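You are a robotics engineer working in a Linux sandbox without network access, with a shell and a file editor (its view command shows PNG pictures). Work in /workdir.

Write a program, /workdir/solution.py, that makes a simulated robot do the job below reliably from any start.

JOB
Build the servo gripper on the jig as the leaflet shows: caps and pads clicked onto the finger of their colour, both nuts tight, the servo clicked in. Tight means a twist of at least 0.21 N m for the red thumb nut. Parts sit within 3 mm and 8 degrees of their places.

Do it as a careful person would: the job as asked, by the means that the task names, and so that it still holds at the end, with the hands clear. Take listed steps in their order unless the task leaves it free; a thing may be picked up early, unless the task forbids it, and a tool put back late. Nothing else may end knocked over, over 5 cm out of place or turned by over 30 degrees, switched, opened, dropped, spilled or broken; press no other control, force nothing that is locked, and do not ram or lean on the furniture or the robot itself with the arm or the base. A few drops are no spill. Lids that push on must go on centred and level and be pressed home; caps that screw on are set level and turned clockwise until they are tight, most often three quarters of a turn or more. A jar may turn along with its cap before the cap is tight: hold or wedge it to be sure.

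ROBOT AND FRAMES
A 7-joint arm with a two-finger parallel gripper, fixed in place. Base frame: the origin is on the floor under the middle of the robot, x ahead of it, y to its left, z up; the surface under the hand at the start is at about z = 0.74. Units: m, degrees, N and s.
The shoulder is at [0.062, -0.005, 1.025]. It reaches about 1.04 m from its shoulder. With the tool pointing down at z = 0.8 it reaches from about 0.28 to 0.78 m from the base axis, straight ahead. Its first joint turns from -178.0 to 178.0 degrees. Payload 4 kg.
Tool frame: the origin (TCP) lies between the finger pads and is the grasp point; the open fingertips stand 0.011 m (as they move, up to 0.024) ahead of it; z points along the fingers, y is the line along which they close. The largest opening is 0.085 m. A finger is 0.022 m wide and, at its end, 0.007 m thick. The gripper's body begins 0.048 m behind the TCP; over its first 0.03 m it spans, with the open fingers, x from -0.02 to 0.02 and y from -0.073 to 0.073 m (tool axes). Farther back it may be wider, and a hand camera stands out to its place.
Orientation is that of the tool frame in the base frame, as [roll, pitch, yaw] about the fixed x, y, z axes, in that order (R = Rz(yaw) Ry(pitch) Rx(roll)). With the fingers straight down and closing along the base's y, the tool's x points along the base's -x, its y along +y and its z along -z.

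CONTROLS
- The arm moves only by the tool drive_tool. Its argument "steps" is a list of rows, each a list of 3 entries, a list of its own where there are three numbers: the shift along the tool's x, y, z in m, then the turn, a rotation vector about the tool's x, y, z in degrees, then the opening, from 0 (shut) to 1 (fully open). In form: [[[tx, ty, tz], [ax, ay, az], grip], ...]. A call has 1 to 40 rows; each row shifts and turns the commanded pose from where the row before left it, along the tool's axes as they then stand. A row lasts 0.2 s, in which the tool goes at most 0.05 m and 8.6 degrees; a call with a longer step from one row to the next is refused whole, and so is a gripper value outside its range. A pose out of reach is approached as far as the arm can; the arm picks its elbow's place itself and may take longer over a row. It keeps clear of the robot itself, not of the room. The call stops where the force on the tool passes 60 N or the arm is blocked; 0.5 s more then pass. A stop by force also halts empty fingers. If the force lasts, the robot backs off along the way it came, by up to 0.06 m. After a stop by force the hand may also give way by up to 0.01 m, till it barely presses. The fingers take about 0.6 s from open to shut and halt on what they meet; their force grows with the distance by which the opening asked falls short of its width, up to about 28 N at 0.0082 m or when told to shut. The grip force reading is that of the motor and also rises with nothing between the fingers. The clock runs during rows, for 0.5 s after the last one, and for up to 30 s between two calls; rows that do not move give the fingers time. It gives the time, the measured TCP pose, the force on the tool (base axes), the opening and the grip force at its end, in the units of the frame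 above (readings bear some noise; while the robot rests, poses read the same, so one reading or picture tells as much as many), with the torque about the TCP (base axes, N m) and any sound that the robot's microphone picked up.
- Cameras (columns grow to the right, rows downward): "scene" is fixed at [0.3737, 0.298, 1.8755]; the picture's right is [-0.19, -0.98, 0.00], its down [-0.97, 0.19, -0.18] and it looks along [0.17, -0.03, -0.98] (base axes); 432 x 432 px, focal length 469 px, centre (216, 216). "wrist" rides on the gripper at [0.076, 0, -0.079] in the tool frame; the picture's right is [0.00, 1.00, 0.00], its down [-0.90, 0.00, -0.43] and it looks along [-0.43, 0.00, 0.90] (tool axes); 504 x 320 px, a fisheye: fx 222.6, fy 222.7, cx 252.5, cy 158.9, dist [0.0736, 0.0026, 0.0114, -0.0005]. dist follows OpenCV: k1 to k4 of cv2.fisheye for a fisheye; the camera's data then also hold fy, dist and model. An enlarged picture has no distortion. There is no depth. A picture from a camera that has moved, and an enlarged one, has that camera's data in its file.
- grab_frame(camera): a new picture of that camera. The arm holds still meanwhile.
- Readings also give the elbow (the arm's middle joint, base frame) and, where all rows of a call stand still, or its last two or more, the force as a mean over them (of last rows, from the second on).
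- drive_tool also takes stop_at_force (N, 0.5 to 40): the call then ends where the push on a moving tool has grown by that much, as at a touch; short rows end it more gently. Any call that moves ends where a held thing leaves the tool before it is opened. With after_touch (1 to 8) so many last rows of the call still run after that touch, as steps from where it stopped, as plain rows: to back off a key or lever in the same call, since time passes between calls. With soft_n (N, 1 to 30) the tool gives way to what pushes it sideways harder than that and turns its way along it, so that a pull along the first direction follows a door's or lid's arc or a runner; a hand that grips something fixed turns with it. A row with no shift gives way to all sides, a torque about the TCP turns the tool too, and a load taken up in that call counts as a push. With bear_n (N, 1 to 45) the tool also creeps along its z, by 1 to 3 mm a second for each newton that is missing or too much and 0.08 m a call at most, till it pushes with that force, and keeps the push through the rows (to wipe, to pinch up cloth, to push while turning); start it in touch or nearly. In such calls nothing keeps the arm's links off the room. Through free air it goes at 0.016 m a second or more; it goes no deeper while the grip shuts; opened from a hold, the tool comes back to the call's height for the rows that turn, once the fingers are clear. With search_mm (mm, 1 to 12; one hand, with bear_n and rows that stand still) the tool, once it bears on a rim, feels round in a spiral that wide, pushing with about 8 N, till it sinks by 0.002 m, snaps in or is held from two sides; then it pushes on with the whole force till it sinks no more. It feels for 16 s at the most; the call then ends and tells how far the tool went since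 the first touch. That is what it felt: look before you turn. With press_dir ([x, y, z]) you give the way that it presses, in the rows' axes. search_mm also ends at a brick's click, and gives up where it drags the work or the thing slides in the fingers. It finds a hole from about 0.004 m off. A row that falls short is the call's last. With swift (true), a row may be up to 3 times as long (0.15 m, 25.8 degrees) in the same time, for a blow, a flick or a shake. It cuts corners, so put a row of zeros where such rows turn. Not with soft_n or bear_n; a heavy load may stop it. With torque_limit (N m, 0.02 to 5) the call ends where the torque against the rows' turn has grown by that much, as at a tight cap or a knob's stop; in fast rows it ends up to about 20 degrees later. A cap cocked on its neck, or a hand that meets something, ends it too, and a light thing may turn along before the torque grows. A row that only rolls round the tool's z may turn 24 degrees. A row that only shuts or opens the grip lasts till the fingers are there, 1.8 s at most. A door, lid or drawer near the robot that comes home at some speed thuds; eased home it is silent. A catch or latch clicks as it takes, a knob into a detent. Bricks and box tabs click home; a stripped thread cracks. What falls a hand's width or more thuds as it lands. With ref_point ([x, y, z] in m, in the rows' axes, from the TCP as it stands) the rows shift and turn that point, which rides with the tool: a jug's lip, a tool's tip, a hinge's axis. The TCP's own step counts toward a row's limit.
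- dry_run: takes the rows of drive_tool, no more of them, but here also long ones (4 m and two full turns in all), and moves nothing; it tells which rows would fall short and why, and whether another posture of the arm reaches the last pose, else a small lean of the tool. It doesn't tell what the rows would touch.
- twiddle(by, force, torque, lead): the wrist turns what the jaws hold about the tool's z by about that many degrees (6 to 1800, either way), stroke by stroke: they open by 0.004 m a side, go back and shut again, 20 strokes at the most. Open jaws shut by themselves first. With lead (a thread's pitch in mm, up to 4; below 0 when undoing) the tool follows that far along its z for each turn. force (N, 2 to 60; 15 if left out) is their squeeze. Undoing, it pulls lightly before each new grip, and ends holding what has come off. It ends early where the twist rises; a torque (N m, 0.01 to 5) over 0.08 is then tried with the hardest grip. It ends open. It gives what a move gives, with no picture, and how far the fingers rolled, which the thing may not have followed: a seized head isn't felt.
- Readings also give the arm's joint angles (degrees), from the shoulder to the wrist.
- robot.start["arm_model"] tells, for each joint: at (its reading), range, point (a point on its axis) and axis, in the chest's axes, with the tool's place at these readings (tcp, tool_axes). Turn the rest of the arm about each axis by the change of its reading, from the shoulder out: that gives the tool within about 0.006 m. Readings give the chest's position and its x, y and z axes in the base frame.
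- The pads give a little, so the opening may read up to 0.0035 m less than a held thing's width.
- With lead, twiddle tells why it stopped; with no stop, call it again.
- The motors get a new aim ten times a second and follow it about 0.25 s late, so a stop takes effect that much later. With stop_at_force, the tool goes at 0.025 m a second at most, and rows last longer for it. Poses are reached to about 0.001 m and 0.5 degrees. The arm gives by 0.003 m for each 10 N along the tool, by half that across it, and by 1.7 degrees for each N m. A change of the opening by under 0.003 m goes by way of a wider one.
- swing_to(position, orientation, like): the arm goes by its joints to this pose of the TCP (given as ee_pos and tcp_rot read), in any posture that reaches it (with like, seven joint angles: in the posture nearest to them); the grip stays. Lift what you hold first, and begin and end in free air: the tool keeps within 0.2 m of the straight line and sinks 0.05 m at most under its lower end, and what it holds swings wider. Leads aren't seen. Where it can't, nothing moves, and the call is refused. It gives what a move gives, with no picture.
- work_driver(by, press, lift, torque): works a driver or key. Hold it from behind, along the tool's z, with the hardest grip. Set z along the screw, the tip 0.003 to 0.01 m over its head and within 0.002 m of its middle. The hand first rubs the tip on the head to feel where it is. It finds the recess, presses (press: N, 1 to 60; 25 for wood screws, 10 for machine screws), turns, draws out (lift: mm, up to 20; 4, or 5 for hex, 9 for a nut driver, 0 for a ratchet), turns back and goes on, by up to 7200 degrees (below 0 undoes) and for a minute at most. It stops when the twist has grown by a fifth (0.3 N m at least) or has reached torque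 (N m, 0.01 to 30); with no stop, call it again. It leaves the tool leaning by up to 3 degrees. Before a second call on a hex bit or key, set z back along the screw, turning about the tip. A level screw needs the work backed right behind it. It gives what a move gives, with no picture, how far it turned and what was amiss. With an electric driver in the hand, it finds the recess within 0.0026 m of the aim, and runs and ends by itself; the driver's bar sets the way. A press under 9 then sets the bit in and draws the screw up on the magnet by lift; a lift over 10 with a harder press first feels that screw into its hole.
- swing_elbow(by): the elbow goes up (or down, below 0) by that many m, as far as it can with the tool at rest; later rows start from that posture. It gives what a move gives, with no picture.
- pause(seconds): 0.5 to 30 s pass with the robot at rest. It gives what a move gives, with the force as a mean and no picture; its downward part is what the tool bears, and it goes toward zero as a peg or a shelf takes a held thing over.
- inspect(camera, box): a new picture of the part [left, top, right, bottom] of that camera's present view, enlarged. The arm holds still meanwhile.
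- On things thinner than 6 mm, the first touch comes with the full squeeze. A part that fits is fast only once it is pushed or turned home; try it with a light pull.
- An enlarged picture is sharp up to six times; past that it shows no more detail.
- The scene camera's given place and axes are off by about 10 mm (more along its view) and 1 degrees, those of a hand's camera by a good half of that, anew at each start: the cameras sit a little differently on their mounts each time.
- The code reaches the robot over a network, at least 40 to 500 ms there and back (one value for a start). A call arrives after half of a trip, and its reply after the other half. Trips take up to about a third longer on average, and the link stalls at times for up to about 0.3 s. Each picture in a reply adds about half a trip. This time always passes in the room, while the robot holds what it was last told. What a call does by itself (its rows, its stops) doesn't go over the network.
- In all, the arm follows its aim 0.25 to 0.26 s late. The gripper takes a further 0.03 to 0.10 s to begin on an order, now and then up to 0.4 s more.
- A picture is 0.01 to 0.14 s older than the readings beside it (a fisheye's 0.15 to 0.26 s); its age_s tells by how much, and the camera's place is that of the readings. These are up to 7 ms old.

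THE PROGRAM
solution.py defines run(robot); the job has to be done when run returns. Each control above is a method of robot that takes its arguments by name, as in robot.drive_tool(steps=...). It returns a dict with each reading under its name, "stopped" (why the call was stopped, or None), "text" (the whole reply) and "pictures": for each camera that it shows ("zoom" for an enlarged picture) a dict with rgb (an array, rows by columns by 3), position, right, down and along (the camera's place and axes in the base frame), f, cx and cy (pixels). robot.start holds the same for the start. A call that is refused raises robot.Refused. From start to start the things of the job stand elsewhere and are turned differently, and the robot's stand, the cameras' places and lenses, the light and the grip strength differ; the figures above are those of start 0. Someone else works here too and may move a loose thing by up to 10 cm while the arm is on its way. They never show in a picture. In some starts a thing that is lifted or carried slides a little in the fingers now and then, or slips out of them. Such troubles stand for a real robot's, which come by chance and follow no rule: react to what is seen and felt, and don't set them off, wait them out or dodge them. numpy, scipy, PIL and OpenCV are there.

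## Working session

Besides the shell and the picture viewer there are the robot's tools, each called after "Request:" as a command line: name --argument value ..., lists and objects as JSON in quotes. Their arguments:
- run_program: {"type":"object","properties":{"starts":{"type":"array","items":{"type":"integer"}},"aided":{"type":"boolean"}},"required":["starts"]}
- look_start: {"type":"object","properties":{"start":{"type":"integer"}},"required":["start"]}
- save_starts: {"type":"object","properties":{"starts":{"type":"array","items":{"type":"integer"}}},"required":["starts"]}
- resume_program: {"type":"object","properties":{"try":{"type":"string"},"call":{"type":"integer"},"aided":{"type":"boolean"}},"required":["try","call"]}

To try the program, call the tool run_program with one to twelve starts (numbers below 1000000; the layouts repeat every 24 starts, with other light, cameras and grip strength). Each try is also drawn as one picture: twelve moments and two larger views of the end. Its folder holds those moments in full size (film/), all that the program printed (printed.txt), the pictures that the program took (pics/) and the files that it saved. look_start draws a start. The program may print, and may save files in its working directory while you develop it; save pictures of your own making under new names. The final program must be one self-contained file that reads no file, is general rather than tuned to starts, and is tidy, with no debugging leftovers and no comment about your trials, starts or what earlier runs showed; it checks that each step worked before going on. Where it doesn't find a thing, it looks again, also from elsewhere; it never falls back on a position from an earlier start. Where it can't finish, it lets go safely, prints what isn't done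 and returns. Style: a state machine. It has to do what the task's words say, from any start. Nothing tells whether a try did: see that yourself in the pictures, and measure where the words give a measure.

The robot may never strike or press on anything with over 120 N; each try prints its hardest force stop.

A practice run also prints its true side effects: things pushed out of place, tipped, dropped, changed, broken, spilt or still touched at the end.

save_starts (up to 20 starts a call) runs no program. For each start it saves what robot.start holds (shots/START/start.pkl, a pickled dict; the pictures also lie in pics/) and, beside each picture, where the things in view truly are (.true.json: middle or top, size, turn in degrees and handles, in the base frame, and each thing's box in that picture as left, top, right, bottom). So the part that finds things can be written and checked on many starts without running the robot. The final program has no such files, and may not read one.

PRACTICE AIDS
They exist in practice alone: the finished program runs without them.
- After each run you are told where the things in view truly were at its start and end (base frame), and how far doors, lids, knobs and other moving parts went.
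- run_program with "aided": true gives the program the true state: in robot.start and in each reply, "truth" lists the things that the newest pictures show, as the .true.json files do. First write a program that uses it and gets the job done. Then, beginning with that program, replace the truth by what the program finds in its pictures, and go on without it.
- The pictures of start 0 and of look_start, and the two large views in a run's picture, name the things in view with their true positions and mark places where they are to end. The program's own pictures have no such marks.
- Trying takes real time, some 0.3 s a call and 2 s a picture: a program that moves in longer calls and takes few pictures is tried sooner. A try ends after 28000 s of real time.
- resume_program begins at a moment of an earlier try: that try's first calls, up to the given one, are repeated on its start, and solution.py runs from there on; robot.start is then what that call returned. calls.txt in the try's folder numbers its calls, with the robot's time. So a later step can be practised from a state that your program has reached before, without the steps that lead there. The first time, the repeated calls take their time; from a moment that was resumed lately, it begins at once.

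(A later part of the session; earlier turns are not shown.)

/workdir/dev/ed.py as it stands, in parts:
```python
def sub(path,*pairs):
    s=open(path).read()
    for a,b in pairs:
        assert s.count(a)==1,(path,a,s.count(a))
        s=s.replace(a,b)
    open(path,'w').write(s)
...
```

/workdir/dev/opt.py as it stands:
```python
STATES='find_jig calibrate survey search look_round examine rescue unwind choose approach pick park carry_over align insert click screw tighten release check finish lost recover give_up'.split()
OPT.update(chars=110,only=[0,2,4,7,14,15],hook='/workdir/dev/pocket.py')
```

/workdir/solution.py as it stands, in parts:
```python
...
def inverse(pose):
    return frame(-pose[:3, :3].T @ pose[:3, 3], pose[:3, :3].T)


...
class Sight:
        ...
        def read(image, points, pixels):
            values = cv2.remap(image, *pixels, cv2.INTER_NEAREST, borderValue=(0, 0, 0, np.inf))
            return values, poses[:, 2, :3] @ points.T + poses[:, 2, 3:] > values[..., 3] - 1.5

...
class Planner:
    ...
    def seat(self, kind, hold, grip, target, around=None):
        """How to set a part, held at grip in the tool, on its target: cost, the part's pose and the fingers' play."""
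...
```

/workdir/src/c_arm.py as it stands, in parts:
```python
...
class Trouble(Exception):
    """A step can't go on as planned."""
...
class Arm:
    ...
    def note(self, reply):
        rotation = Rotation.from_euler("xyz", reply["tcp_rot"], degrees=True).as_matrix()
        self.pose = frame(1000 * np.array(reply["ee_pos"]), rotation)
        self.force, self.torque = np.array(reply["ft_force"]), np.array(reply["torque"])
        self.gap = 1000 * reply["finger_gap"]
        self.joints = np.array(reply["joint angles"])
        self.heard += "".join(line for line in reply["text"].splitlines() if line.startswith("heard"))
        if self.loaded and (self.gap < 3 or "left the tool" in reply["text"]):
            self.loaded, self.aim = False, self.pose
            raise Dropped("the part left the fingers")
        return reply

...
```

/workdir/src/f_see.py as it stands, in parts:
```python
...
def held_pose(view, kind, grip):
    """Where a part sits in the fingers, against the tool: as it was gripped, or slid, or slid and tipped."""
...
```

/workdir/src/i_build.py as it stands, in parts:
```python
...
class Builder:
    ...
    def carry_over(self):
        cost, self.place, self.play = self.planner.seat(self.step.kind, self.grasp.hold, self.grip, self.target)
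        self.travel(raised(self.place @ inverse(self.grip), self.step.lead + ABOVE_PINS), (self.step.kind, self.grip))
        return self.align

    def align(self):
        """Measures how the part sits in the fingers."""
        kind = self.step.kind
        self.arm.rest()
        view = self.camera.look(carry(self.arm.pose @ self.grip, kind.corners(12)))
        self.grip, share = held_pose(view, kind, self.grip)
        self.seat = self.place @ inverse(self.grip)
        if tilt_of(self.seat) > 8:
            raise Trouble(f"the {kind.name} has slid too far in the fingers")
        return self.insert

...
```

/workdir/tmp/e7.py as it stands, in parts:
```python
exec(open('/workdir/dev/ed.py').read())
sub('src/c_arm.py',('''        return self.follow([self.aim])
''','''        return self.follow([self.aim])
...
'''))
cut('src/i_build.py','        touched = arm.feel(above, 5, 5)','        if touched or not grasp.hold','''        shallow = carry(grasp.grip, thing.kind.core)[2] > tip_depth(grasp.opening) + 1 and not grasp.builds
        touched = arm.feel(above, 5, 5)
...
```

```bash
cd /workdir && cat src/f_see.py; cat dev/trace.py
```

```text
# ---------------------------------------------------------------- finding parts by colour and shape

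HUES = {"red": (-22, 25), "orange": (-62, -22), "brass": (-100, -62), "green": (-170, -115), "blue": (95, 150)}


@dataclass(eq=False)
class Thing:
    """A part and where it was last seen."""
    kind: Kind
    pose: np.ndarray
    score: float = 1.0

    @property
    def centre(self):
        return carry(self.pose, self.kind.middle)

    @property
    def core(self):
        return carry(self.pose, self.kind.core)

    @property
    def rank(self):
        """Of two parts seen in one place, the larger is the likelier: the other may be a piece of it."""
        return self.score + 0.004 * min(self.kind.radius, 75)

    def overlaps(self, other):
        small, large = sorted((self, other), key=lambda thing: thing.kind.radius)
        points = carry(inverse(large.pose) @ small.pose, small.kind.cloud)
        return (large.kind.top(points) > 0).mean() > 0.15

    def mask(self, view):
        image = np.zeros(view.shape, np.uint8)
        for solid in self.kind.solids:
            for z in np.linspace(solid.low, solid.high, 2 + int((solid.high - solid.low) / 3)):
                pixels = view.project(carry(self.pose, at_height(solid.outline, z)))
                cv2.fillPoly(image, [np.clip(np.rint(pixels), -20000, 20000).astype(np.int32)], 1)
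        return image > 0


def tints(view, blur):
    """Red and blue against green, and the brightness, all as logarithms."""
    level = np.log(cv2.GaussianBlur(view.rgb, (0, 0), blur) + 6)
    return level[..., ::2] - level[..., 1:2], level.mean(2)


class Palette:
    """Sorts pixels by colour, with the jig as the standard of white."""

    def __init__(self, view, jig):
        tint, level = tints(view, 1.5)
        hand = view.hand(10)
        zones = [view.paint([carry(jig, at_height(box((0, 30), 105 + d, 135 + d), 0))]) & ~hand for d in (-6, 15, 50)]
        self.white = np.median(tint[zones[0]], 0)
        around = zones[2] & ~zones[1] & (np.abs((tint - self.white).mean(2) + 0.1) < 0.06)
        self.table = np.median(tint[around], 0) - self.white
        self.level = np.median(level[around])

    def sort(self, view):
        tint, level = tints(view, 0.8)
        tint -= self.white
        hue = np.degrees(np.arctan2(tint[..., 1], tint[..., 0]))
        strength = np.linalg.norm(tint, axis=2)
        masks = {name: (hue > low) & (hue <= high) & (strength > (0.42 if name == "green" else 0.33))
                 for name, (low, high) in HUES.items()}
        share = tint @ self.table / (self.table @ self.table)
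        aside = np.linalg.norm(tint - share[..., None] * self.table, axis=2)
        table = (share > 0.55) & (aside < 0.09) & ~masks["green"]
        if table.mean() > 0.05:
            self.level = np.median(level[table])
        grey = (strength < 0.3) & ~(table & (level > self.level - 0.9))
        masks["black"] = grey & (level < self.level - 0.45)
        masks["white"] = grey & ~masks["black"] & (share < 0.55) & (aside < 0.09)
        masks["table"] = table & ~masks["black"]
        return masks


def silhouette(kind, pose, eye, cell, size):
    """The outline that a part hides of the table, seen from the eye, on a grid round its middle."""
    image = np.zeros((size, size), np.uint8)
    centre = carry(pose, kind.middle)[:2]
    for solid in kind.solids if kind is not SPACER else [Solid(SPACER.outline, 12, 12)]:
        if solid.colour != "":
            for z in np.linspace(solid.low, solid.high, 2 + int((solid.high - solid.low) / 4)):
                points = carry(pose, at_height(solid.outline, z))
                ground = eye[:2] + (points[:, :2] - eye[:2]) * ((eye[2] - pose[2, 3]) / (eye[2] - points[:, 2:]))
                cv2.fillPoly(image, [np.rint(16 * ((ground - centre) / cell + size // 2)).astype(np.int32)], 1, shift=4)
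    return image


def match_shape(view, kind, mask, seen, spot, reach):
    """The pose within reach of a spot on the table at which the part best fills the mask, and how well."""
    cell = float(np.clip(kind.radius / 20, 0.7, 2.0))
    slope = np.linalg.norm(spot[:2] - view.eye[:2]) / (view.eye[2] - spot[2] - kind.height)
    half, span = int((1.1 * kind.radius + slope * kind.height + 5) / cell), int(reach / cell) + 1
    steps = cell * np.arange(-half - span, half + span + 1)
    pixels = view.project(np.dstack([*np.meshgrid(steps, steps), np.zeros((len(steps),) * 2)]) + spot)
    known = view.sample(seen.astype(np.float32), pixels)
    filled = view.sample((mask & seen).astype(np.float32), pixels)

    def at(yaw):
        pose = flat(*spot, yaw) @ flat(*-kind.middle)
        shape = silhouette(kind, pose, view.eye, cell, 2 * half + 1)
        ring = grown(shape, 4 / cell) & ~grown(shape, 1)
        inside, shown, outside = (cv2.matchTemplate(image, zone.astype(np.float32), cv2.TM_CCORR) / zone.sum()
                                  for image, zone in ((filled, shape), (known, shape), (filled, ring)))
        score = inside + 0.3 * (1 - shown) - outside
        row, column = np.unravel_index(score.argmax(), score.shape)
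        return score.max(), yaw, flat(cell * (column - span), cell * (row - span), 0) @ pose

    if kind.period < 90:
        return at(0)[::2]
    stride = 8 if kind.radius > 30 else 15
    best = max(map(at, np.arange(0, kind.period, stride)), key=lambda found: found[0])
    yaws = best[1] + lattice(np.arange(0, kind.period, 180), stride * np.linspace(-0.5, 0.5, 5)).sum(1)
    return max(map(at, yaws), key=lambda found: found[0])[::2]


def blobs_like(view, masks, seen, kind):
    """Patches of the part's colour and roughly its size that the table surrounds: mask, patch and its spot."""
    mask = masks[kind.colour] & seen
    if kind.colour == "black":
        mask |= masks["white"] & seen
    elif kind in FINGERS.values():
        gap = min(15, 9 * view.focal / (view.eye[2] - TABLE_Z))
        mask |= grown(grown(mask, gap), -gap) & ~masks["table"] & seen
    count, labels, stats, middles = cv2.connectedComponentsWithStats(mask.astype(np.uint8))
    area = cv2.contourArea(kind.outline.astype(np.float32))
    for label in np.flatnonzero(stats[1:, cv2.CC_STAT_AREA] > 25) + 1:
        spot = np.r_[view.ground(middles[label], TABLE_Z + kind.height / 2)[0, :2], TABLE_Z]
        scale, blob = view.scale(spot), labels == label
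        if scale < 0.35 or not 0.35 < (blob & masks[kind.colour]).sum() / scale ** 2 / area < 5:
            continue
        near = grown(blob, min(2 * scale, 4))
        border = grown(near, min(4 * scale, 10)) & ~near & seen
        cut = near[[0, -1]].any() or near[:, [0, -1]].any() or (near & view.hand(6)).any()
        if (border & masks["table"]).sum() > 0.3 * border.sum() and not (cut and kind.radius < 40):
            yield mask, blob, spot


def with_horn(view, masks, thing):
    """The servo, turned so that its white horn is where the picture has it; None if it has none."""
    horn = SERVO.solids[-1]
    poses = [thing.pose, thing.pose @ flat(0, 0, 0, 180)]
    points = along(horn.outline, horn.high, 2)[0] * (0.6, 1, 1)
    shares = [view.pick(masks["white"], view.project(carry(pose, points))).mean() for pose in poses]
    return Thing(SERVO, poses[np.argmax(shares)], thing.score + 0.1) if max(shares) > 0.5 else None


def find_things(view, masks, seen):
    """The parts that stand on the table, as far as the picture shows them."""
    found = []
    for kind in KINDS:
        for mask, blob, spot in blobs_like(view, masks, seen, kind):
            score, pose = match_shape(view, kind, mask, seen, spot, 6 + 0.4 * kind.radius)
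            thing = Thing(kind, pose, score)
            thing = with_horn(view, masks, thing) if kind is SERVO else thing
            if thing and thing.score > 0.68:
                found.append((thing, blob))
    things, taken = [], np.zeros(view.shape, bool)
    for thing, blob in sorted(found, key=lambda pair: -pair[0].rank):
        shape = thing.mask(view)
        if (shape & taken).sum() < 0.4 * shape.sum():
            things.append(thing)
            taken |= grown(shape, 2)
    return things


# ---------------------------------------------------------------- measuring a part by its edges

ON_TABLE = (5, 5, 0.01, 0.01, 0.01, 5)


def model_edges(view, kind, pose, metal=False):
    """Points of the part's edges that the camera can see, with their normals and directions, in its frame."""
    eye = carry(inverse(pose), view.eye)
    spacing = float(np.clip(kind.radius / 20, 0.8, 3))
    edges = [along(outline, z, min(spacing, 1.2)) for outline, z in kind.rims]
    for solid in kind.solids:
        if solid.sharp and (solid.colour != "" or metal or solid is kind.solids[0]):
            top, normals = along(solid.outline, solid.high, spacing)
            side = (solid.high - solid.low) * ((eye - top) * normals).sum(1) / (eye[2] - solid.high)
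            plain = (side < 0) | (side > 1.5)
            edges.append((top[plain], normals[plain]))
            if solid.colour != "" or solid is kind.solids[0]:
                edges.append((at_height(top[side > 0, :2], solid.low), normals[side > 0]))
    points, normals = (np.vstack(part) for part in zip(*edges))
    rays = (eye - points) / (eye - points)[:, 2:]
    way = (points + 0.4 * normals)[:, None] + np.arange(1, kind.height + 1)[:, None] * rays[:, None]
    free = (kind.top(way) < way[..., 2] + 0.01).all(1)
    world = carry(pose, points)
    between = np.abs(carry(inverse(view.tool), world)[:, 1]) < view.gap / 2 - 1
    in_hand = between & (carry(inverse(view.tool), world)[:, 2] < tip_depth(view.gap) + 15)
    pixels = view.project(world)
    free &= view.holds(pixels, 3) & (in_hand | ~view.pick(view.hand(4), pixels))
    return points[free], np.stack([normals, np.cross((0, 0, 1), normals)], 1)[free]


def edge_scores(view, kind, poses, blur, metal=False):
    """For each pose: how strongly the picture has edges where the part would have them."""
    points, normals = model_edges(view, kind, poses[len(poses) // 2], metal)
    if len(points) < 10:
        return np.zeros(len(poses))
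    sigma = max(0.8, blur * view.scale(poses[0][:3, 3]))
    image = cv2.GaussianBlur(view.level, (0, 0), sigma) * sigma
    first = poses[len(poses) // 2]
    ways = view.project(carry(first, points + 0.1 * normals[:, 1])) - view.project(carry(first, points))
    ways /= np.linalg.norm(ways, axis=1)[:, None] + 1e-9
    pixels = view.project(points @ poses[:, :3, :3].transpose(0, 2, 1) + poses[:, None, :3, 3])
    across, down = (view.sample(np.gradient(image, axis=axis), pixels) for axis in (1, 0))
    strength = np.linalg.norm(across * ways[:, 1:] - down * ways[:, :1], axis=2)
    return (strength / (strength + 0.06)).mean(1)


def fit_edges(view, kind, pose, spread, pivot=None, reaches=(1.0, 0.6)):
    """Fits a part's pose to the picture's edges. spread: how far it may shift and turn about the pivot's axes.

    Returns the pose and the share of the edges that were found.
    """
    pivot = pose @ flat(*kind.middle) if pivot is None else pivot
    local, spread, x, share = inverse(pivot) @ pose, np.array(spread, float), np.zeros(6), 0.0
    for reach in reaches:
        points, normals = model_edges(view, kind, pose)
        if len(points) < 12:
            return pose, 0.0
        scale = view.scale(carry(pose, kind.middle))
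        pixels, across, offsets, values, inside = view.profiles(
            view.level, carry(pose, points), normals @ pose[:3, :3].T, reach * scale + 3)
        slope = np.linalg.norm(ndimage.gaussian_filter1d(values, 2, axis=1, order=1, mode="nearest"), axis=2)
        offset, strength = peaks(slope[:, 3:-3], offsets[3:-3], 1 / (1 + (offsets[3:-3] / (reach * scale + 1)) ** 2))
        good = inside & (strength > 0.008)
        found, weight = pixels + offset[:, None] * across, np.minimum(strength / 0.03, 1) * good

        def misses(x):
            return ((view.project(carry(pivot @ nudge(x * spread) @ local, points)) - found) * across).sum(1) / scale

        for _ in range(4):
            robust = np.sqrt(weight / (1 + (misses(x) / (reach / 4)) ** 2) * 30 / len(points)) / 0.12
            x = least_squares(lambda x: np.r_[robust * misses(x), x], x, max_nfev=3).x
        pose = pivot @ nudge(x * spread) @ local
        share = (good & (np.abs(misses(x)) < 0.25 + 0.5 / scale)).sum() / max(inside.sum(), 1)
    return pose, share


def best_of(view, kind, pivot, pose, steps, blur):
    """The pose, among those that the steps about the pivot lead to, that the picture's edges favour."""
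    poses = pivot @ nudges(steps) @ (inverse(pivot) @ pose)
    return poses[np.argmax(edge_scores(view, kind, poses, blur))]


def locate(view, kind, pose, reach=3.0):
    """The exact pose of a level part that is near the given one, and the share of its edges found."""
    shifts = np.linspace(-reach, reach, 2 * int(reach / 0.6) + 1)
    swing = kind.period / 2 if kind.period < 90 else min(12, 50 * reach / kind.radius)
    yaws = np.linspace(-swing, swing, 2 * int(swing * kind.radius / 40) + 1)
    pose = best_of(view, kind, pose @ flat(*kind.middle), pose, lattice(shifts, shifts, 0, 0, 0, yaws), 0.4)
    return fit_edges(view, kind, pose, ON_TABLE)


def settle(view, thing):
    """Measures a part on the table; some may lie either way round."""
    kind, poses = thing.kind, [thing.pose]
    if kind.waist is not None:
        poses.append(thing.pose @ flat(*2 * np.array(kind.waist), 0, 180))
    fits = [locate(view, kind, pose) for pose in poses]
    return max(fits, key=lambda fit: edge_scores(view, kind, fit[0][None], 0.3, metal=True)[0])


def held_pose(view, kind, grip):
    """Where a part sits in the fingers, against the tool: as it was gripped, or slid, or slid and tipped."""
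    pose, pivot = view.tool @ grip, view.tool @ flat(0, 0, tip_depth(view.gap) - 5)
    spin = 8 if 0 < kind.period < 90 else 1
    tip = 1.0 if kind.radius > 30 else 0.3
    steps = lattice(np.arange(-1.5, 1.6, 0.5), (-0.5, 0, 0.5), 0, 0, (-tip, 0, tip), np.linspace(-spin, spin, 9))
    fits = [fit_edges(view, kind, best_of(view, kind, pivot, pose, steps, 0.35), (2, 0.5, 0.2, 0.3, tip, spin), pivot)]
    for tips in (np.zeros(1), np.linspace(-20, 20, 27 if kind.radius > 30 else 11)):
        slid = pose
        for size, blur in ((1, 0.6), (0.3, 0.35)):
            steps = size * lattice(np.arange(-12, 12.1, 1), 0, np.arange(-8, 8.1, 1), 0, tips, 0)
            slid = best_of(view, kind, pivot, slid, steps, blur)
        slid = best_of(view, kind, pivot, slid, lattice(0, (-0.5, 0, 0.5), 0, 0, 0, np.linspace(-spin, spin, 9)), 0.35)
        fits.append(fit_edges(view, kind, slid, (3, 0.5, 3, 0.5, tip + tips.max() / 5, spin), pivot))
    scores = np.array([edge_scores(view, kind, pose[None], 0.25)[0] for pose, _ in fits])
    pose, share = fits[np.argmax(scores - (0, 0.04, 0.06))]
    return inverse(view.tool) @ pose, share


# ======== development only: logging and resuming ========
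import pickle,time,os,re,sys,traceback
OPT=dict(stop=None,resume=None)
exec(open('/workdir/dev/opt.py').read())
def _fmt(p,n=2): return ' '.join(f'{x:.{n}f}' for x in p)
def _six(a,b):
    d=inverse(a)@b;return _fmt(np.r_[d[:3,3],turn_of(d)],1)
def run(robot):
    t0=time.time();log=[];ctx=dict(state='',n=0,pics=0);det=open('detail.txt','w',buffering=1);pend=[]
    def say(*a,quiet=False):
        flush()
        if not quiet: print(*a)
        print(*a,file=det)
    def flush():
        while pend:
            line,pose=pend.pop(0);print(line.replace('@AIM',_six(B.arm.aim,pose)),file=det)
    st=robot.start
    if OPT['resume']:
        d=os.path.dirname(OPT['resume'])
        st=dict(pickle.load(open(d+'/start.pkl','rb')))
        first_pose=dict(st);st.update({k:v for k,v in robot.pause(seconds=0.5).items() if k!='pictures'});ctx['n']=OPT.get('call',0)+1
    pickle.dump(first_pose if OPT['resume'] else st,open('start.pkl','wb'))
    class R:
        start=st;Refused=robot.Refused
        def __getattr__(s,n):
            f=getattr(robot,n)
            def call(**k):
                flush();ctx['n']+=1
                try: o=f(**k)
                except robot.Refused as e: say('   REFUSED',n,e);raise
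                if n=='inspect':
                    ctx['pics']+=1
                    log.append(dict(pic=o['pictures']['zoom'],pose=B.arm.pose,gap=B.arm.gap,tag=ctx['state'],step=20-len(B.todo),grip=getattr(B,'grip',None),place=getattr(B,'place',None),n=ctx['n'],truth=o.get('truth')))
                else:
                    ctx['clock']=o.get('clock')
                    extra=' / '.join(l for l in o['text'].split('\n') if not re.match(r'(clock|ee_pos|tcp_rot|ft_force|torque|finger_gap|grasp_force|joint angles|elbow|chest|mean force|joints allow|truth|stops so far|hardest)',l) and l.strip())
                    extra=re.sub(r"stopped in row (\d+): the force on the tool changed by as much as was asked; the commanded pose now lies on the row's line, as far along as the tool got",r'STOP\1',extra)[:OPT.get('chars',300)]
                    pose=frame(1000*np.array(o['ee_pos']),Rotation.from_euler('xyz',o['tcp_rot'],degrees=True).as_matrix())
                    ref=B.seat if hasattr(B,'seat') and ctx['state'] in ('insert','screw','tighten','press','click','release','feel_round') else B.grasp.pose if ctx['state']=='pick' else None
                    rel=f"rel[{_six(ref,pose)}]" if ref is not None else f"at[{_fmt(pose[:3,3],0)}]"
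                    line=f"   #{ctx['n']} {o['clock']:.0f}s {n.replace('drive_tool','d%d'%len(k.get('steps',[])))} F[{_fmt(o['ft_force'],1)}] Tz {o['torque'][2]:.2f} g{o['finger_gap']*1e3:.1f} {rel} aim[@AIM] q7 {o['joint angles'][6]:.0f} {extra}"
                    pend.append((line,pose))
                    if extra and not re.fullmatch(r'(STOP\d+)? ?/? ?(heard: snap)?( / STOP\d+)?',extra) and not re.search('torque grew by|rose to the torque|it sank and bears',extra): print(line.replace(' aim[@AIM]',''))
                return o
            return call
    B=Builder(R());G=globals()
    def spy(name,show):
        if name not in G: return
        f=G[name]
        def g(*a,**k):
            o=f(*a,**k);say('   ',name,f'pic{len(log)-1}',show(o,*a),quiet=True);return o
        G[name]=g
    spy('held_pose',lambda o,v,k,g,*r:f'share {o[1]:.2f} mid-shift(tool) {_fmt(carry(o[0],k.middle)-carry(g,k.middle))} turn {_fmt(turn_of(o[0]@inverse(g)))} gap {v.gap:.1f}')
    spy('settle',lambda o,v,t:f'share {o[1]:.2f} score {t.score:.2f} at {_fmt(carry(inverse(B.frames["jig"]),carry(o[0],t.kind.middle))[:2])} moved {apart(o[0],t.pose):.1f}')
    fits=[];looks=[]
    _fin=Fall.finds
    def fin(s,count):
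        o=_fin(s,count);k=s.kind;J=lambda p:_fmt(carry(inverse(B.frames["jig"]),p),0)
        if count==1:
            t=o[0];fits.append(dict(kind=k.name,spot=B.examined[-1],pics=list(range(len(log)-len(s.sights),len(log))),pose=t.pose,score=t.score,snap=snap(),tried=list(B.tried)))
            seen.append(f'<{t.score:.2f} {angle_between(t.pose[:3,2],UP):.0f}d z{t.pose[2,3]-740:.0f}>')
            say(f'    fit{len(fits)-1} pic{len(log)-1} {k.name} score {t.score:.2f} tilt {angle_between(t.pose[:3,2],UP):.0f} at {J(t.core)} spot {J(B.examined[-1])}',quiet=True)
        else:
            looks.append(dict(kind=k.name,pic=len(log)-1,snap=snap(),last=B.last_seen));say(f'    suspects pic{len(log)-1}',[J(t.core)+f' s{t.score:.2f}' for t in o],quiet=True)
        return o
    Fall.finds=fin
    _loc=G['locate']
    def loc(v,k,p,*a,**kw):
        o=_loc(v,k,p,*a,**kw)
        if ctx['state'] in ('check','finish'): say(f'    locate {k.name} pic{len(log)-1} share {o[1]:.2f} off {_six(p,o[0])}',quiet=True)
        return o
    G['locate']=loc
    def snap():
        return dict(frames=B.frames,error=B.camera.error,mount=B.camera.mount,done=20-len(B.todo),palette=B.palette.__dict__,
            bench={k:(v.copy() if k=='clutter' else v) for k,v in B.bench.__dict__.items() if k in ('places','board','edge','clutter','jig')},
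            loose=[(t.kind.name,t.pose,t.score) for t in B.bench.loose],built=[(t.kind.name,t.pose,t.score) for t in B.bench.built],aim=B.arm.aim,opening=B.arm.opening,lens=B.camera.lens,model=B.model.__dict__)
    if OPT['resume']:
        S=pickle.load(open(OPT['resume'],'rb'));K={k.name:k for k in KINDS}
        B.frames=S['frames'];B.camera.error=S['error'];B.camera.mount=S['mount'];B.camera.lens=S['lens'];B.todo=list(LEAFLET)[S['done']:]
        B.palette=Palette.__new__(Palette);B.palette.__dict__.update(S['palette']);B.model.__dict__.update(S['model'])
        b=B.bench=Bench.__new__(Bench);b.__dict__.update(S['bench']);b.palette=B.palette;b.plate=Thing(JIG,raised(b.jig,-JIG_HEIGHT))
        b.loose=[Thing(K[n],p,s) for n,p,s in S['loose']];b.built=[Thing(K[n],p,s) for n,p,s in S['built']]
        B.planner=Planner(B.model,b);B.arm.aim=S['aim'];B.arm.opening=S['opening']
    def dump():
        pickle.dump(dict(log=log,fits=fits,looks=looks,error=B.camera.error,mount=B.camera.mount,jig=B.frames.get('jig'),palette=B.palette.__dict__ if hasattr(B,'palette') else None),open('log.pkl','wb'))
    seen=[]
    def wrapstate(name):
        f=getattr(B,name)
        def g():
            flush();ctx['state']=name;done=20-len(B.todo)
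            if name=='choose' and ctx.get('saved')!=done:
                ctx['saved']=done;pickle.dump(snap(),open(f'snap{done}.pkl','wb'))
                if seen: print('   ',' '.join(seen));seen.clear()
                say(f"== {done} {B.todo[0].kind.name if B.todo else 'end'} call {ctx['n']} clock {ctx.get('clock')} real {time.time()-t0:.0f} q {B.arm.joints.round()}",quiet=True)
                seen.append(f"{done} {B.todo[0].kind.name if B.todo else 'end'} @{ctx['n']}:")
                if OPT['stop'] is not None and done>=OPT['stop']: return None
            if name=='pick': gr=B.grasp;say(f"  pick builds={gr.builds} cost {gr.cost:.1f} lean {tilt_of(gr.pose):.0f} twist {B.model.twist(gr.pose):.0f} open {gr.opening:.0f} hold {np.round(gr.hold.point)}",quiet=True)
            else: say('  '+name,quiet=True)
            if name not in QUIET: seen.append(name+(f'({B.trouble})' if name in ('recover','give_up') else ''))
            return f()
        setattr(B,name,g)
    if OPT.get('stress'):
        rng=np.random.default_rng(int(abs(st['ee_pos'][0]*1e5))+OPT.get('seed',0));normal=B.carry_over;quit=B.give_up
        G['MOST_ATTEMPTS']=10
        def carry_over():
            if ctx.get('dropped')==len(B.todo): return normal()
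            ctx['dropped']=len(B.todo);kind=B.step.kind
            if rng.random()>OPT['stress']*(0.5 if kind.radius>30 else 1): return normal()
            cost,B.place,play=B.planner.seat(kind,B.grasp.hold,B.grip,B.target)
            poses=B.planner.way(B.arm,raised(B.place@inverse(B.grip),B.step.lead+ABOVE_PINS),(kind,B.grip))
            n=int(rng.integers(0,len(poses)-1));pose=poses[n];tilt=rng.uniform(-28,50) if kind.radius<30 and rng.random()<OPT.get('tilt',0.6) else 0
            tip=flat(0,0,20);goal=raised(pose@tip@frame(rotation=turn(0,tilt,0))@inverse(tip),12 if tilt else 0)
            if B.planner.lift_needed(B.bench.terrain(2),goal,hand_points(30))>0 or B.planner.strain(goal,0)==np.inf: goal,tilt=pose,0
            B.travel(goal,(kind,B.grip));B.arm.loaded=False;B.arm.opening=min(85,B.arm.gap+20)
            d=poses[min(n+2,len(poses)-1)][:3,3]-pose[:3,3];B.arm.move(flat(d[0],d[1],max(d[2],0))@goal,30,0)
            say(f'    FORCED DROP at {_fmt(carry(inverse(B.frames["jig"]),carry(goal@B.grip,kind.middle)),0)} tilt {tilt:.0f}',quiet=True)
            raise Dropped('forced')
        def give_up():
            if B.arm.loaded or B.bench is None or B.step.kind is PALM or B.step.kind in FINGERS.values(): return quit()
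            B.frames.setdefault(B.step.kind.name,B.target);B.todo.pop(0);B.begin_step();return B.choose
        B.carry_over,B.give_up=carry_over,give_up
        _bs=B.begin_step
        _lost=B.lost
        def lost():
            o=_lost();j=carry(inverse(B.frames['jig']),B.last_seen)[:2];B.unsearched=sorted(B.unsearched,key=lambda s:np.linalg.norm(s-j))[:4];return o
        B.lost=lost
    if OPT.get('only'): B.todo=[LEAFLET[i] for i in OPT['only']]
    if OPT.get('hook'): exec(open(OPT['hook']).read(),dict(G,B=B,robot=robot,say=say))
    QUIET=('choose','carry_over','align','release','check','click','look_round','examine','approach','pick','tighten')
    for name in STATES:
        if hasattr(B,name): wrapstate(name)
    if OPT['resume']: B.find_jig=B.choose
    try: B.run()
    except Exception: traceback.print_exc(file=sys.stdout)
    finally:
        flush();dump();print('   ',' '.join(seen))
        say(f"END done {20-len(B.todo)} calls {ctx['n']} pics {ctx['pics']} real {time.time()-t0:.0f}")
```

```bash
cd /workdir && cat > dev/lint.py <<'E'
import ast,re,sys,collections
s=open('solution.py').read();t=ast.parse(s)
words=collections.Counter(re.findall(r'[A-Za-z_]\w*',s))
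for n in ast.walk(t):
    if isinstance(n,(ast.FunctionDef,ast.ClassDef)) and words[n.name]<2: print('unused def',n.name)
    if isinstance(n,(ast.Import,ast.ImportFrom)):
        for a in n.names:
            if words[a.asname or a.name]<2: print('unused import',a.name)
    if isinstance(n,ast.FunctionDef):
        loads={m.id for m in ast.walk(n) if isinstance(m,ast.Name) and isinstance(m.ctx,ast.Load)}
        for m in ast.walk(n):
            if isinstance(m,ast.Name) and isinstance(m.ctx,ast.Store) and m.id not in loads and m.id!='_': print('unused var',n.name,m.id,m.lineno)
        for a in n.args.args:
            if a.arg not in loads and a.arg!='self': print('unused arg',n.name,a.arg)
for n in t.body:
    if isinstance(n,ast.Assign):
        for m in ast.walk(n.targets[0]):
            if isinstance(m,ast.Name) and words[m.id]<2: print('unused const',m.id)
st={m.attr for m in ast.walk(t) if isinstance(m,ast.Attribute) and isinstance(m.ctx,ast.Store)}
ld={m.attr for m in ast.walk(t) if isinstance(m,ast.Attribute) and isinstance(m.ctx,ast.Load)}
print('attrs never read',st-ld)
E
python3 dev/lint.py; grep -n "open(\|pickle\|/workdir" solution.py; sed -i 's/^OPT.update.*/OPT.update(chars=110)/' dev/opt.py; wc solution.py
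```

```text
unused var blobs_like count 1006
unused def __post_init__
unused var carry_over cost 2092
unused var align share 2101
attrs never read {'torque'}
  2246  13580 113879 solution.py
```

```bash
cd /workdir && grep -h "held_pose" runs/01[0-8]_*/detail.txt | awk '{print $4}' | sort -n | awk '{a[NR]=$1} END{print NR; for(i=1;i<=25;i++) printf "%s ",a[i]; print "", a[int(NR/2)]}'; grep "held_pose" runs/01[0-8]_*/detail.txt | awk '$5<0.35' | head -20
```

```text
545
0.55 0.56 0.56 0.58 0.58 0.59 0.60 0.60 0.60 0.60 0.61 0.62 0.62 0.63 0.63 0.63 0.66 0.67 0.67 0.68 0.68 0.68 0.69 0.69 0.69  0.87
```

```bash
cd /workdir && python3 - <<'E'
exec(open('dev/ed.py').read())
sub('src/i_build.py',("""        self.grip, share = held_pose(view, kind, self.grip)
        self.seat = self.place @ inverse(self.grip)
""","""        grip, share = held_pose(view, kind, self.grip)
        if share < 0.25:
            raise Trouble(f"the {kind.name} isn't made out in the fingers")
        self.grip, self.seat = grip, self.place @ inverse(grip)
"""),("        cost, self.place, self.play = self.planner.seat(","        _, self.place, self.play = self.planner.seat("))
sub('src/f_see.py',("    count, labels, stats, middles =","    _, labels, stats, middles ="))
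sub('src/c_arm.py',("""        self.force, self.torque = np.array(reply["ft_force"]), np.array(reply["torque"])
""","""        self.force = np.array(reply["ft_force"])
"""))
E
./build.sh && python3 dev/lint.py && awk 'length>120' solution.py | wc -l; cp solution.py tmp/plain_v1.py
```

```text
unused def __post_init__
attrs never read set()
0
```

Request:
run_program --starts '[48,49,50,51,52,53,54,55]'

```text
start 48: the program ran to its end; ended at 1230 s after 610 calls; force stops 0; side effects: none; picture: runs/021_start48/film.png
truly, at the start (base frame, m): black palm plate middle [0.524, 0.331, 0.759], turned -77.0 degrees; orange finger middle [0.503, -0.003, 0.754], turned -93.0 degrees; orange gear arm middle [0.719, 0.017, 0.745], turned 7.0 degrees; white link middle [0.65, -0.093, 0.745], turned -99.0 degrees; green finger middle [0.612, 0.562, 0.754], turned -94.0 degrees; green gear arm middle [0.73, 0.421, 0.745], turned -143.0 degrees; white link middle [0.79, 0.548, 0.745], turned 115.0 degrees; brass pinion middle [0.535, -0.206, 0.749], turned -95.0 degrees; blue cover plate middle [0.565, 0.437, 0.747], turned -85.0 degrees; metal spacer middle [0.732, -0.114, 0.746], turned -107.0 degrees; metal spacer middle [0.61, -0.032, 0.746], turned -174.0 degrees; orange retaining cap middle [0.628, 0.017, 0.747], turned 168.0 degrees; orange retaining cap middle [0.451, -0.105, 0.747], turned 32.0 degrees; orange fingertip pad middle [0.464, 0.25, 0.75], turned -45.0 degrees; green retaining cap middle [0.427, -0.149, 0.747], turned 113.0 degrees; green retaining cap middle [0.829, -0.116, 0.747], turned 62.0 degrees
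truly, at the end (base frame, m): black palm plate middle [0.585, 0.17, 0.767], turned -90.0 degrees; orange finger middle [0.67, 0.108, 0.762], turned -90.0 degrees; orange gear arm middle [0.588, 0.127, 0.764], turned -90.0 degrees; white link middle [0.644, 0.22, 0.764], turned -115.0 degrees; green finger middle [0.67, 0.232, 0.762], turned -90.0 degrees; green gear arm middle [0.588, 0.214, 0.764], turned -90.0 degrees; white link middle [0.644, 0.12, 0.764], turned -65.0 degrees; blue cover plate middle [0.585, 0.17, 0.777], turned -90.0 degrees; orange retaining cap middle [0.608, 0.091, 0.776], turned -178.0 degrees; orange retaining cap middle [0.658, 0.091, 0.776], turned 63.0 degrees; orange fingertip pad middle [0.724, 0.125, 0.769], turned -90.0 degrees; green retaining cap middle [0.608, 0.249, 0.776], turned 163.0 degrees; green retaining cap middle [0.658, 0.249, 0.776], turned 113.0 degrees; green fingertip pad middle [0.724, 0.214, 0.769], turned -91.0 degrees; red thumb nut middle [0.505, 0.17, 0.786], turned 176.0 degrees; red thumb nut middle [0.665, 0.17, 0.786], turned -153.0 degrees
The gripper is built.

start 49: the program ran to its end; ended at 1177 s after 638 calls; force stops 0; side effects: none; picture: runs/021_start49/film.png
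truly, at the start (base frame, m): black palm plate middle [0.225, 0.515, 0.759], turned -47.0 degrees; orange finger middle [0.444, 0.188, 0.754], turned -45.0 degrees; orange gear arm middle [0.52, 0.311, 0.745], turned -63.0 degrees; white link middle [0.647, 0.372, 0.745], turned 101.0 degrees; green finger middle [0.067, 0.655, 0.754], turned -43.0 degrees; green gear arm middle [0.348, 0.681, 0.745], turned -153.0 degrees; white link middle [0.304, 0.805, 0.745], turned 146.0 degrees; brass pinion middle [0.599, 0.153, 0.749], turned 61.0 degrees; blue cover plate middle [0.14, 0.591, 0.747], turned -56.0 degrees; metal spacer middle [0.417, 0.277, 0.746], turned -51.0 degrees; orange retaining cap middle [0.745, 0.243, 0.747], turned 88.0 degrees; orange retaining cap middle [0.654, 0.115, 0.747], turned -90.0 degrees; orange fingertip pad middle [0.234, 0.317, 0.75], turned -111.0 degrees; green retaining cap middle [0.396, 0.232, 0.747], turned -109.0 degrees; green fingertip pad middle [0.515, 0.142, 0.75], turned -19.0 degrees; red thumb nut middle [0.617, 0.233, 0.748], turned 111.0 degrees
truly, at the end (base frame, m): orange finger middle [0.468, 0.408, 0.762], turned -45.0 degrees; orange gear arm middle [0.397, 0.364, 0.764], turned -45.0 degrees; white link middle [0.371, 0.47, 0.764], turned 110.0 degrees; green finger middle [0.38, 0.497, 0.762], turned -45.0 degrees; green gear arm middle [0.335, 0.425, 0.764], turned -45.0 degrees; white link middle [0.441, 0.399, 0.764], turned -20.0 degrees; blue cover plate middle [0.365, 0.393, 0.777], turned -45.0 degrees; orange retaining cap middle [0.472, 0.388, 0.776], turned 67.0 degrees; orange retaining cap middle [0.436, 0.352, 0.776], turned -57.0 degrees; orange fingertip pad middle [0.494, 0.458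, 0.769], turned -45.0 degrees; green retaining cap middle [0.324, 0.465, 0.776], turned -78.0 degrees; green retaining cap middle [0.359, 0.5, 0.776], turned -173.0 degrees; green fingertip pad middle [0.43, 0.523, 0.769], turned -45.0 degrees; red thumb nut middle [0.42, 0.45, 0.786], turned 134.0 degrees; red thumb nut middle [0.308, 0.336, 0.786], turned -15.0 degrees; gripper servo middle [0.353, 0.37, 0.798], turned -45.0 degrees
The gripper is built.

start 50: the program ran to its end; ended at 1375 s after 724 calls; force stops 0; side effects: none; picture: runs/021_start50/film.png
truly, at the start (base frame, m): black palm plate middle [0.372, 0.352, 0.759], turned -38.0 degrees; orange finger middle [0.585, 0.048, 0.754], turned -63.0 degrees; orange gear arm middle [0.711, 0.191, 0.745], turned -45.0 degrees; white link middle [0.94, 0.107, 0.745], turned 11.0 degrees; green finger middle [0.2, 0.503, 0.754], turned 163.0 degrees; green gear arm middle [0.482, 0.469, 0.745], turned -78.0 degrees; white link middle [0.457, 0.661, 0.745], turned -8.0 degrees; brass pinion middle [0.738, 0.08, 0.749], turned 136.0 degrees; blue cover plate middle [0.328, 0.468, 0.747], turned -42.0 degrees; metal spacer middle [0.78, -0.005, 0.746], turned 141.0 degrees; orange retaining cap middle [0.719, 0.029, 0.747], turned -90.0 degrees; orange retaining cap middle [0.818, 0.019, 0.747], turned -92.0 degrees; orange fingertip pad middle [0.792, 0.144, 0.75], turned -153.0 degrees; green retaining cap middle [0.641, -0.015, 0.747], turned 39.0 degrees; green retaining cap middle [0.623, -0.092, 0.747], turned -62.0 degrees; green fingertip pad middle [0.764, -0.05, 0.75], turned -130.0 degrees
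truly, at the end (base frame, m): black palm plate middle [0.505, 0.251, 0.767], turned -45.0 degrees; orange finger middle [0.61, 0.267, 0.762], turned -45.0 degrees; orange gear arm middle [0.538, 0.222, 0.764], turned -45.0 degrees; white link middle [0.582, 0.258, 0.764], turned -20.0 degrees; green finger middle [0.521, 0.355, 0.762], turned -45.0 degrees; green gear arm middle [0.476, 0.283, 0.764], turned -45.0 degrees; white link middle [0.512, 0.328, 0.764], turned 110.0 degrees; blue cover plate middle [0.505, 0.251, 0.777], turned -45.0 degrees; orange retaining cap middle [0.578, 0.211, 0.776], turned -76.0 degrees; orange retaining cap middle [0.613, 0.246, 0.776], turned -56.0 degrees; orange fingertip pad middle [0.636, 0.317, 0.769], turned -46.0 degrees; green retaining cap middle [0.465, 0.323, 0.776], turned 44.0 degrees; green retaining cap middle [0.501, 0.358, 0.776], turned -2.0 degrees; green fingertip pad middle [0.571, 0.381, 0.769], turned -45.0 degrees; red thumb nut middle [0.562, 0.308, 0.786], turned 77.0 degrees; red thumb nut middle [0.449, 0.195, 0.786], turned -104.0 degrees
solution.py:451: RuntimeWarning: invalid value encountered in sqrt
  return 24.3 - 57 * (1 - np.sqrt(1 - ((gap / 2 - 6) / 57) ** 2))
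The gripper is built.

start 51: the program ran to its end; ended at 1152 s after 623 calls; force stops 0; side effects: none; picture: runs/021_start51/film.png
truly, at the start (base frame, m): black palm plate middle [0.237, 0.512, 0.759], turned -48.0 degrees; orange finger middle [0.494, 0.238, 0.754], turned -34.0 degrees; orange gear arm middle [0.609, 0.369, 0.745], turned 80.0 degrees; white link middle [0.741, 0.178, 0.745], turned -87.0 degrees; green finger middle [0.027, 0.651, 0.754], turned 77.0 degrees; green gear arm middle [0.304, 0.736, 0.745], turned 70.0 degrees; white link middle [0.208, 0.809, 0.745], turned 11.0 degrees; brass pinion middle [0.674, 0.142, 0.749], turned -155.0 degrees; blue cover plate middle [0.167, 0.614, 0.747], turned -43.0 degrees; metal spacer middle [0.691, 0.422, 0.746], turned 163.0 degrees; orange retaining cap middle [0.445, 0.289, 0.747], turned -147.0 degrees; orange retaining cap middle [0.622, 0.053, 0.747], turned 50.0 degrees; orange fingertip pad middle [0.712, 0.492, 0.75], turned -91.0 degrees; green retaining cap middle [0.763, 0.405, 0.747], turned -106.0 degrees; green retaining cap middle [0.605, 0.102, 0.747], turned -114.0 degrees; green fingertip pad middle [0.405, 0.249, 0.75], turned -16.0 degrees
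truly, at the end (base frame, m): orange finger middle [0.504, 0.444, 0.762], turned -45.0 degrees; orange gear arm middle [0.432, 0.399, 0.764], turned -45.0 degrees; white link middle [0.406, 0.505, 0.764], turned -70.0 degrees; green finger middle [0.415, 0.532, 0.762], turned -45.0 degrees; green gear arm middle [0.371, 0.461, 0.764], turned -45.0 degrees; white link middle [0.477, 0.435, 0.764], turned -20.0 degrees; blue cover plate middle [0.399, 0.428, 0.777], turned -45.0 degrees; orange retaining cap middle [0.472, 0.388, 0.776], turned -149.0 degrees; orange retaining cap middle [0.507, 0.423, 0.776], turned 95.0 degrees; orange fingertip pad middle [0.53, 0.494, 0.769], turned -44.0 degrees; green retaining cap middle [0.395, 0.535, 0.776], turned -71.0 degrees; green retaining cap middle [0.359, 0.5, 0.776], turned -54.0 degrees; green fingertip pad middle [0.466, 0.558, 0.769], turned -45.0 degrees; red thumb nut middle [0.456, 0.485, 0.786], turned -165.0 degrees; red thumb nut middle [0.343, 0.372, 0.786], turned 18.0 degrees; gripper servo middle [0.388, 0.405, 0.798], turned -45.0 degrees
The gripper is built.

start 52: the program ran to its end; ended at 1141 s after 619 calls; force stops 0; side effects: none; picture: runs/021_start52/film.png
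truly, at the start (base frame, m): black palm plate middle [0.322, 0.455, 0.759], turned -45.0 degrees; orange finger middle [0.501, 0.19, 0.754], turned -44.0 degrees; orange gear arm middle [0.745, 0.251, 0.745], turned -141.0 degrees; white link middle [0.686, 0.077, 0.745], turned -163.0 degrees; green finger middle [0.148, 0.565, 0.754], turned -28.0 degrees; green gear arm middle [0.405, 0.589, 0.745], turned 152.0 degrees; white link middle [0.351, 0.745, 0.745], turned -95.0 degrees; brass pinion middle [0.63, 0.152, 0.749], turned 139.0 degrees; blue cover plate middle [0.249, 0.501, 0.747], turned -42.0 degrees; metal spacer middle [0.598, 0.247, 0.746], turned -53.0 degrees; metal spacer middle [0.697, 0.316, 0.746], turned 42.0 degrees; orange retaining cap middle [0.606, 0.047, 0.747], turned -69.0 degrees; orange retaining cap middle [0.727, 0.012, 0.747], turned -36.0 degrees; orange fingertip pad middle [0.653, 0.348, 0.75], turned 146.0 degrees; green retaining cap middle [0.7, 0.158, 0.747], turned -144.0 degrees; green retaining cap middle [0.662, -0.049, 0.747], turned 68.0 degrees
truly, at the end (base frame, m): orange finger middle [0.574, 0.373, 0.762], turned -45.0 degrees; orange gear arm middle [0.503, 0.328, 0.764], turned -46.0 degrees; white link middle [0.477, 0.434, 0.764], turned -70.0 degrees; green finger middle [0.486, 0.461, 0.762], turned -45.0 degrees; green gear arm middle [0.441, 0.39, 0.764], turned -45.0 degrees; white link middle [0.547, 0.364, 0.764], turned 159.0 degrees; blue cover plate middle [0.47, 0.358, 0.777], turned -45.0 degrees; orange retaining cap middle [0.542, 0.317, 0.776], turned -39.0 degrees; orange retaining cap middle [0.577, 0.352, 0.776], turned -6.0 degrees; orange fingertip pad middle [0.6, 0.423,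 0.769], turned 137.0 degrees; green retaining cap middle [0.43, 0.429, 0.776], turned -116.0 degrees; green retaining cap middle [0.466, 0.465, 0.776], turned 113.0 degrees; green fingertip pad middle [0.536, 0.487, 0.769], turned 135.0 degrees; red thumb nut middle [0.414, 0.301, 0.786], turned -139.0 degrees; red thumb nut middle [0.527, 0.414, 0.786], turned 73.0 degrees; gripper servo middle [0.459, 0.335, 0.798], turned -45.0 degrees
The gripper is built.

start 53: the program ran to its end; ended at 1224 s after 592 calls; force stops 0; side effects: none; picture: runs/021_start53/film.png
truly, at the start (base frame, m): black palm plate middle [0.183, 0.471, 0.759], turned -36.0 degrees; orange finger middle [0.442, 0.218, 0.754], turned -45.0 degrees; orange gear arm middle [0.566, 0.341, 0.745], turned -50.0 degrees; white link middle [0.632, 0.153, 0.745], turned 35.0 degrees; green finger middle [0.008, 0.591, 0.754], turned 152.0 degrees; green gear arm middle [0.305, 0.668, 0.745], turned 143.0 degrees; white link middle [0.145, 0.66, 0.745], turned 11.0 degrees; brass pinion middle [0.713, 0.291, 0.749], turned 37.0 degrees; blue cover plate middle [0.279, 0.801, 0.747], turned 134.0 degrees; metal spacer middle [0.54, 0.117, 0.746], turned -132.0 degrees; metal spacer middle [0.654, 0.344, 0.746], turned -121.0 degrees; orange retaining cap middle [0.213, 0.374, 0.747], turned -44.0 degrees; orange retaining cap middle [0.708, 0.175, 0.747], turned -5.0 degrees; orange fingertip pad middle [0.332, 0.212, 0.75], turned -70.0 degrees; green retaining cap middle [0.636, 0.287, 0.747], turned 166.0 degrees; green retaining cap middle [0.553, 0.077, 0.747], turned -157.0 degrees
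truly, at the end (base frame, m): black palm plate middle [0.364, 0.393, 0.767], turned -45.0 degrees; orange finger middle [0.468, 0.408, 0.762], turned -45.0 degrees; orange gear arm middle [0.396, 0.364, 0.764], turned -45.0 degrees; white link middle [0.441, 0.399, 0.764], turned -20.0 degrees; green finger middle [0.38, 0.496, 0.762], turned -45.0 degrees; green gear arm middle [0.335, 0.425, 0.764], turned -45.0 degrees; white link middle [0.371, 0.469, 0.764], turned 110.0 degrees; blue cover plate middle [0.364, 0.393, 0.777], turned -45.0 degrees; orange retaining cap middle [0.471, 0.388, 0.776], turned -45.0 degrees; orange retaining cap middle [0.436, 0.352, 0.776], turned 26.0 degrees; orange fingertip pad middle [0.494, 0.458, 0.769], turned -44.0 degrees; green retaining cap middle [0.324, 0.464, 0.776], turned -164.0 degrees; green retaining cap middle [0.359, 0.5, 0.776], turned -111.0 degrees; green fingertip pad middle [0.43, 0.522, 0.769], turned -45.0 degrees; red thumb nut middle [0.421, 0.449, 0.786], turned -47.0 degrees; red thumb nut middle [0.307, 0.336, 0.786], turned 75.0 degrees
The gripper is built.

start 54: the program ran to its end; ended at 1454 s after 675 calls; force stops 0; side effects: none; picture: runs/021_start54/film.png
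truly, at the start (base frame, m): black palm plate middle [0.309, 0.35, 0.759], turned -39.0 degrees; orange finger middle [0.479, 0.118, 0.754], turned -83.0 degrees; orange gear arm middle [0.723, 0.247, 0.745], turned -30.0 degrees; white link middle [0.853, 0.13, 0.745], turned -132.0 degrees; green finger middle [0.179, 0.517, 0.754], turned 25.0 degrees; green gear arm middle [0.419, 0.519, 0.745], turned -9.0 degrees; white link middle [0.369, 0.636, 0.745], turned 103.0 degrees; brass pinion middle [0.698, 0.067, 0.749], turned 99.0 degrees; blue cover plate middle [0.261, 0.422, 0.747], turned -47.0 degrees; metal spacer middle [0.834, 0.04, 0.746], turned 120.0 degrees; metal spacer middle [0.62, 0.224, 0.746], turned -145.0 degrees; orange retaining cap middle [0.575, 0.18, 0.747], turned 124.0 degrees; orange retaining cap middle [0.791, 0.077, 0.747], turned 128.0 degrees; orange fingertip pad middle [0.634, -0.078, 0.75], turned 57.0 degrees; green retaining cap middle [0.329, 0.233, 0.747], turned -128.0 degrees; green retaining cap middle [0.71, 0.122, 0.747], turned -175.0 degrees
truly, at the end (base frame, m): black palm plate middle [0.47, 0.286, 0.767], turned -45.0 degrees; orange finger middle [0.574, 0.302, 0.762], turned -45.0 degrees; orange gear arm middle [0.503, 0.258, 0.764], turned -45.0 degrees; white link middle [0.547, 0.293, 0.764], turned 160.0 degrees; green finger middle [0.486, 0.39, 0.762], turned -45.0 degrees; green gear arm middle [0.441, 0.319, 0.764], turned -45.0 degrees; white link middle [0.477, 0.363, 0.764], turned 109.0 degrees; blue cover plate middle [0.47, 0.286, 0.777], turned -45.0 degrees; orange retaining cap middle [0.542, 0.246, 0.776], turned 139.0 degrees; orange retaining cap middle [0.578, 0.282, 0.776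], turned 158.0 degrees; orange fingertip pad middle [0.6, 0.353, 0.769], turned 135.0 degrees; green retaining cap middle [0.43, 0.359, 0.776], turned -129.0 degrees; green retaining cap middle [0.466, 0.394, 0.776], turned -146.0 degrees; green fingertip pad middle [0.536, 0.416, 0.769], turned 135.0 degrees; red thumb nut middle [0.414, 0.229, 0.786], turned 164.0 degrees; red thumb nut middle [0.526, 0.343, 0.786], turned -106.0 degrees
The gripper is built.

start 55: the program ran to its end; ended at 1245 s after 593 calls; force stops 0; side effects: none; picture: runs/021_start55/film.png
truly, at the start (base frame, m): black palm plate middle [0.206, 0.45, 0.759], turned -45.0 degrees; orange finger middle [0.44, 0.24, 0.754], turned -54.0 degrees; orange gear arm middle [0.559, 0.358, 0.745], turned -122.0 degrees; white link middle [0.613, 0.03, 0.745], turned -97.0 degrees; green finger middle [0.008, 0.589, 0.754], turned -118.0 degrees; green gear arm middle [0.269, 0.624, 0.745], turned 59.0 degrees; white link middle [0.282, 0.768, 0.745], turned 144.0 degrees; brass pinion middle [0.551, 0.06, 0.749], turned -59.0 degrees; blue cover plate middle [0.145, 0.522, 0.747], turned -47.0 degrees; metal spacer middle [0.553, 0.187, 0.746], turned 113.0 degrees; metal spacer middle [0.467, 0.123, 0.746], turned -40.0 degrees; orange retaining cap middle [0.236, 0.331, 0.747], turned 40.0 degrees; orange retaining cap middle [0.537, 0.122, 0.747], turned 132.0 degrees; orange fingertip pad middle [0.788, 0.328, 0.75], turned 65.0 degrees; green retaining cap middle [0.606, 0.135, 0.747], turned 124.0 degrees; green retaining cap middle [0.493, 0.16, 0.747], turned 73.0 degrees
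truly, at the end (base frame, m): black palm plate middle [0.364, 0.393, 0.767], turned -45.0 degrees; orange finger middle [0.468, 0.408, 0.762], turned -45.0 degrees; orange gear arm middle [0.397, 0.364, 0.764], turned -45.0 degrees; white link middle [0.37, 0.469, 0.764], turned -69.0 degrees; green finger middle [0.38, 0.496, 0.762], turned -45.0 degrees; green gear arm middle [0.335, 0.425, 0.764], turned -45.0 degrees; white link middle [0.441, 0.399, 0.764], turned 160.0 degrees; blue cover plate middle [0.364, 0.393, 0.777], turned -45.0 degrees; orange retaining cap middle [0.472, 0.388, 0.776], turned 25.0 degrees; orange retaining cap middle [0.436, 0.352, 0.776], turned 162.0 degrees; orange fingertip pad middle [0.494, 0.459, 0.769], turned -44.0 degrees; green retaining cap middle [0.359, 0.5, 0.776], turned 170.0 degrees; green retaining cap middle [0.324, 0.464, 0.776], turned 118.0 degrees; green fingertip pad middle [0.43, 0.522, 0.769], turned -45.0 degrees; red thumb nut middle [0.421, 0.449, 0.786], turned 166.0 degrees; red thumb nut middle [0.308, 0.336, 0.786], turned 109.0 degrees
The gripper is built.
```

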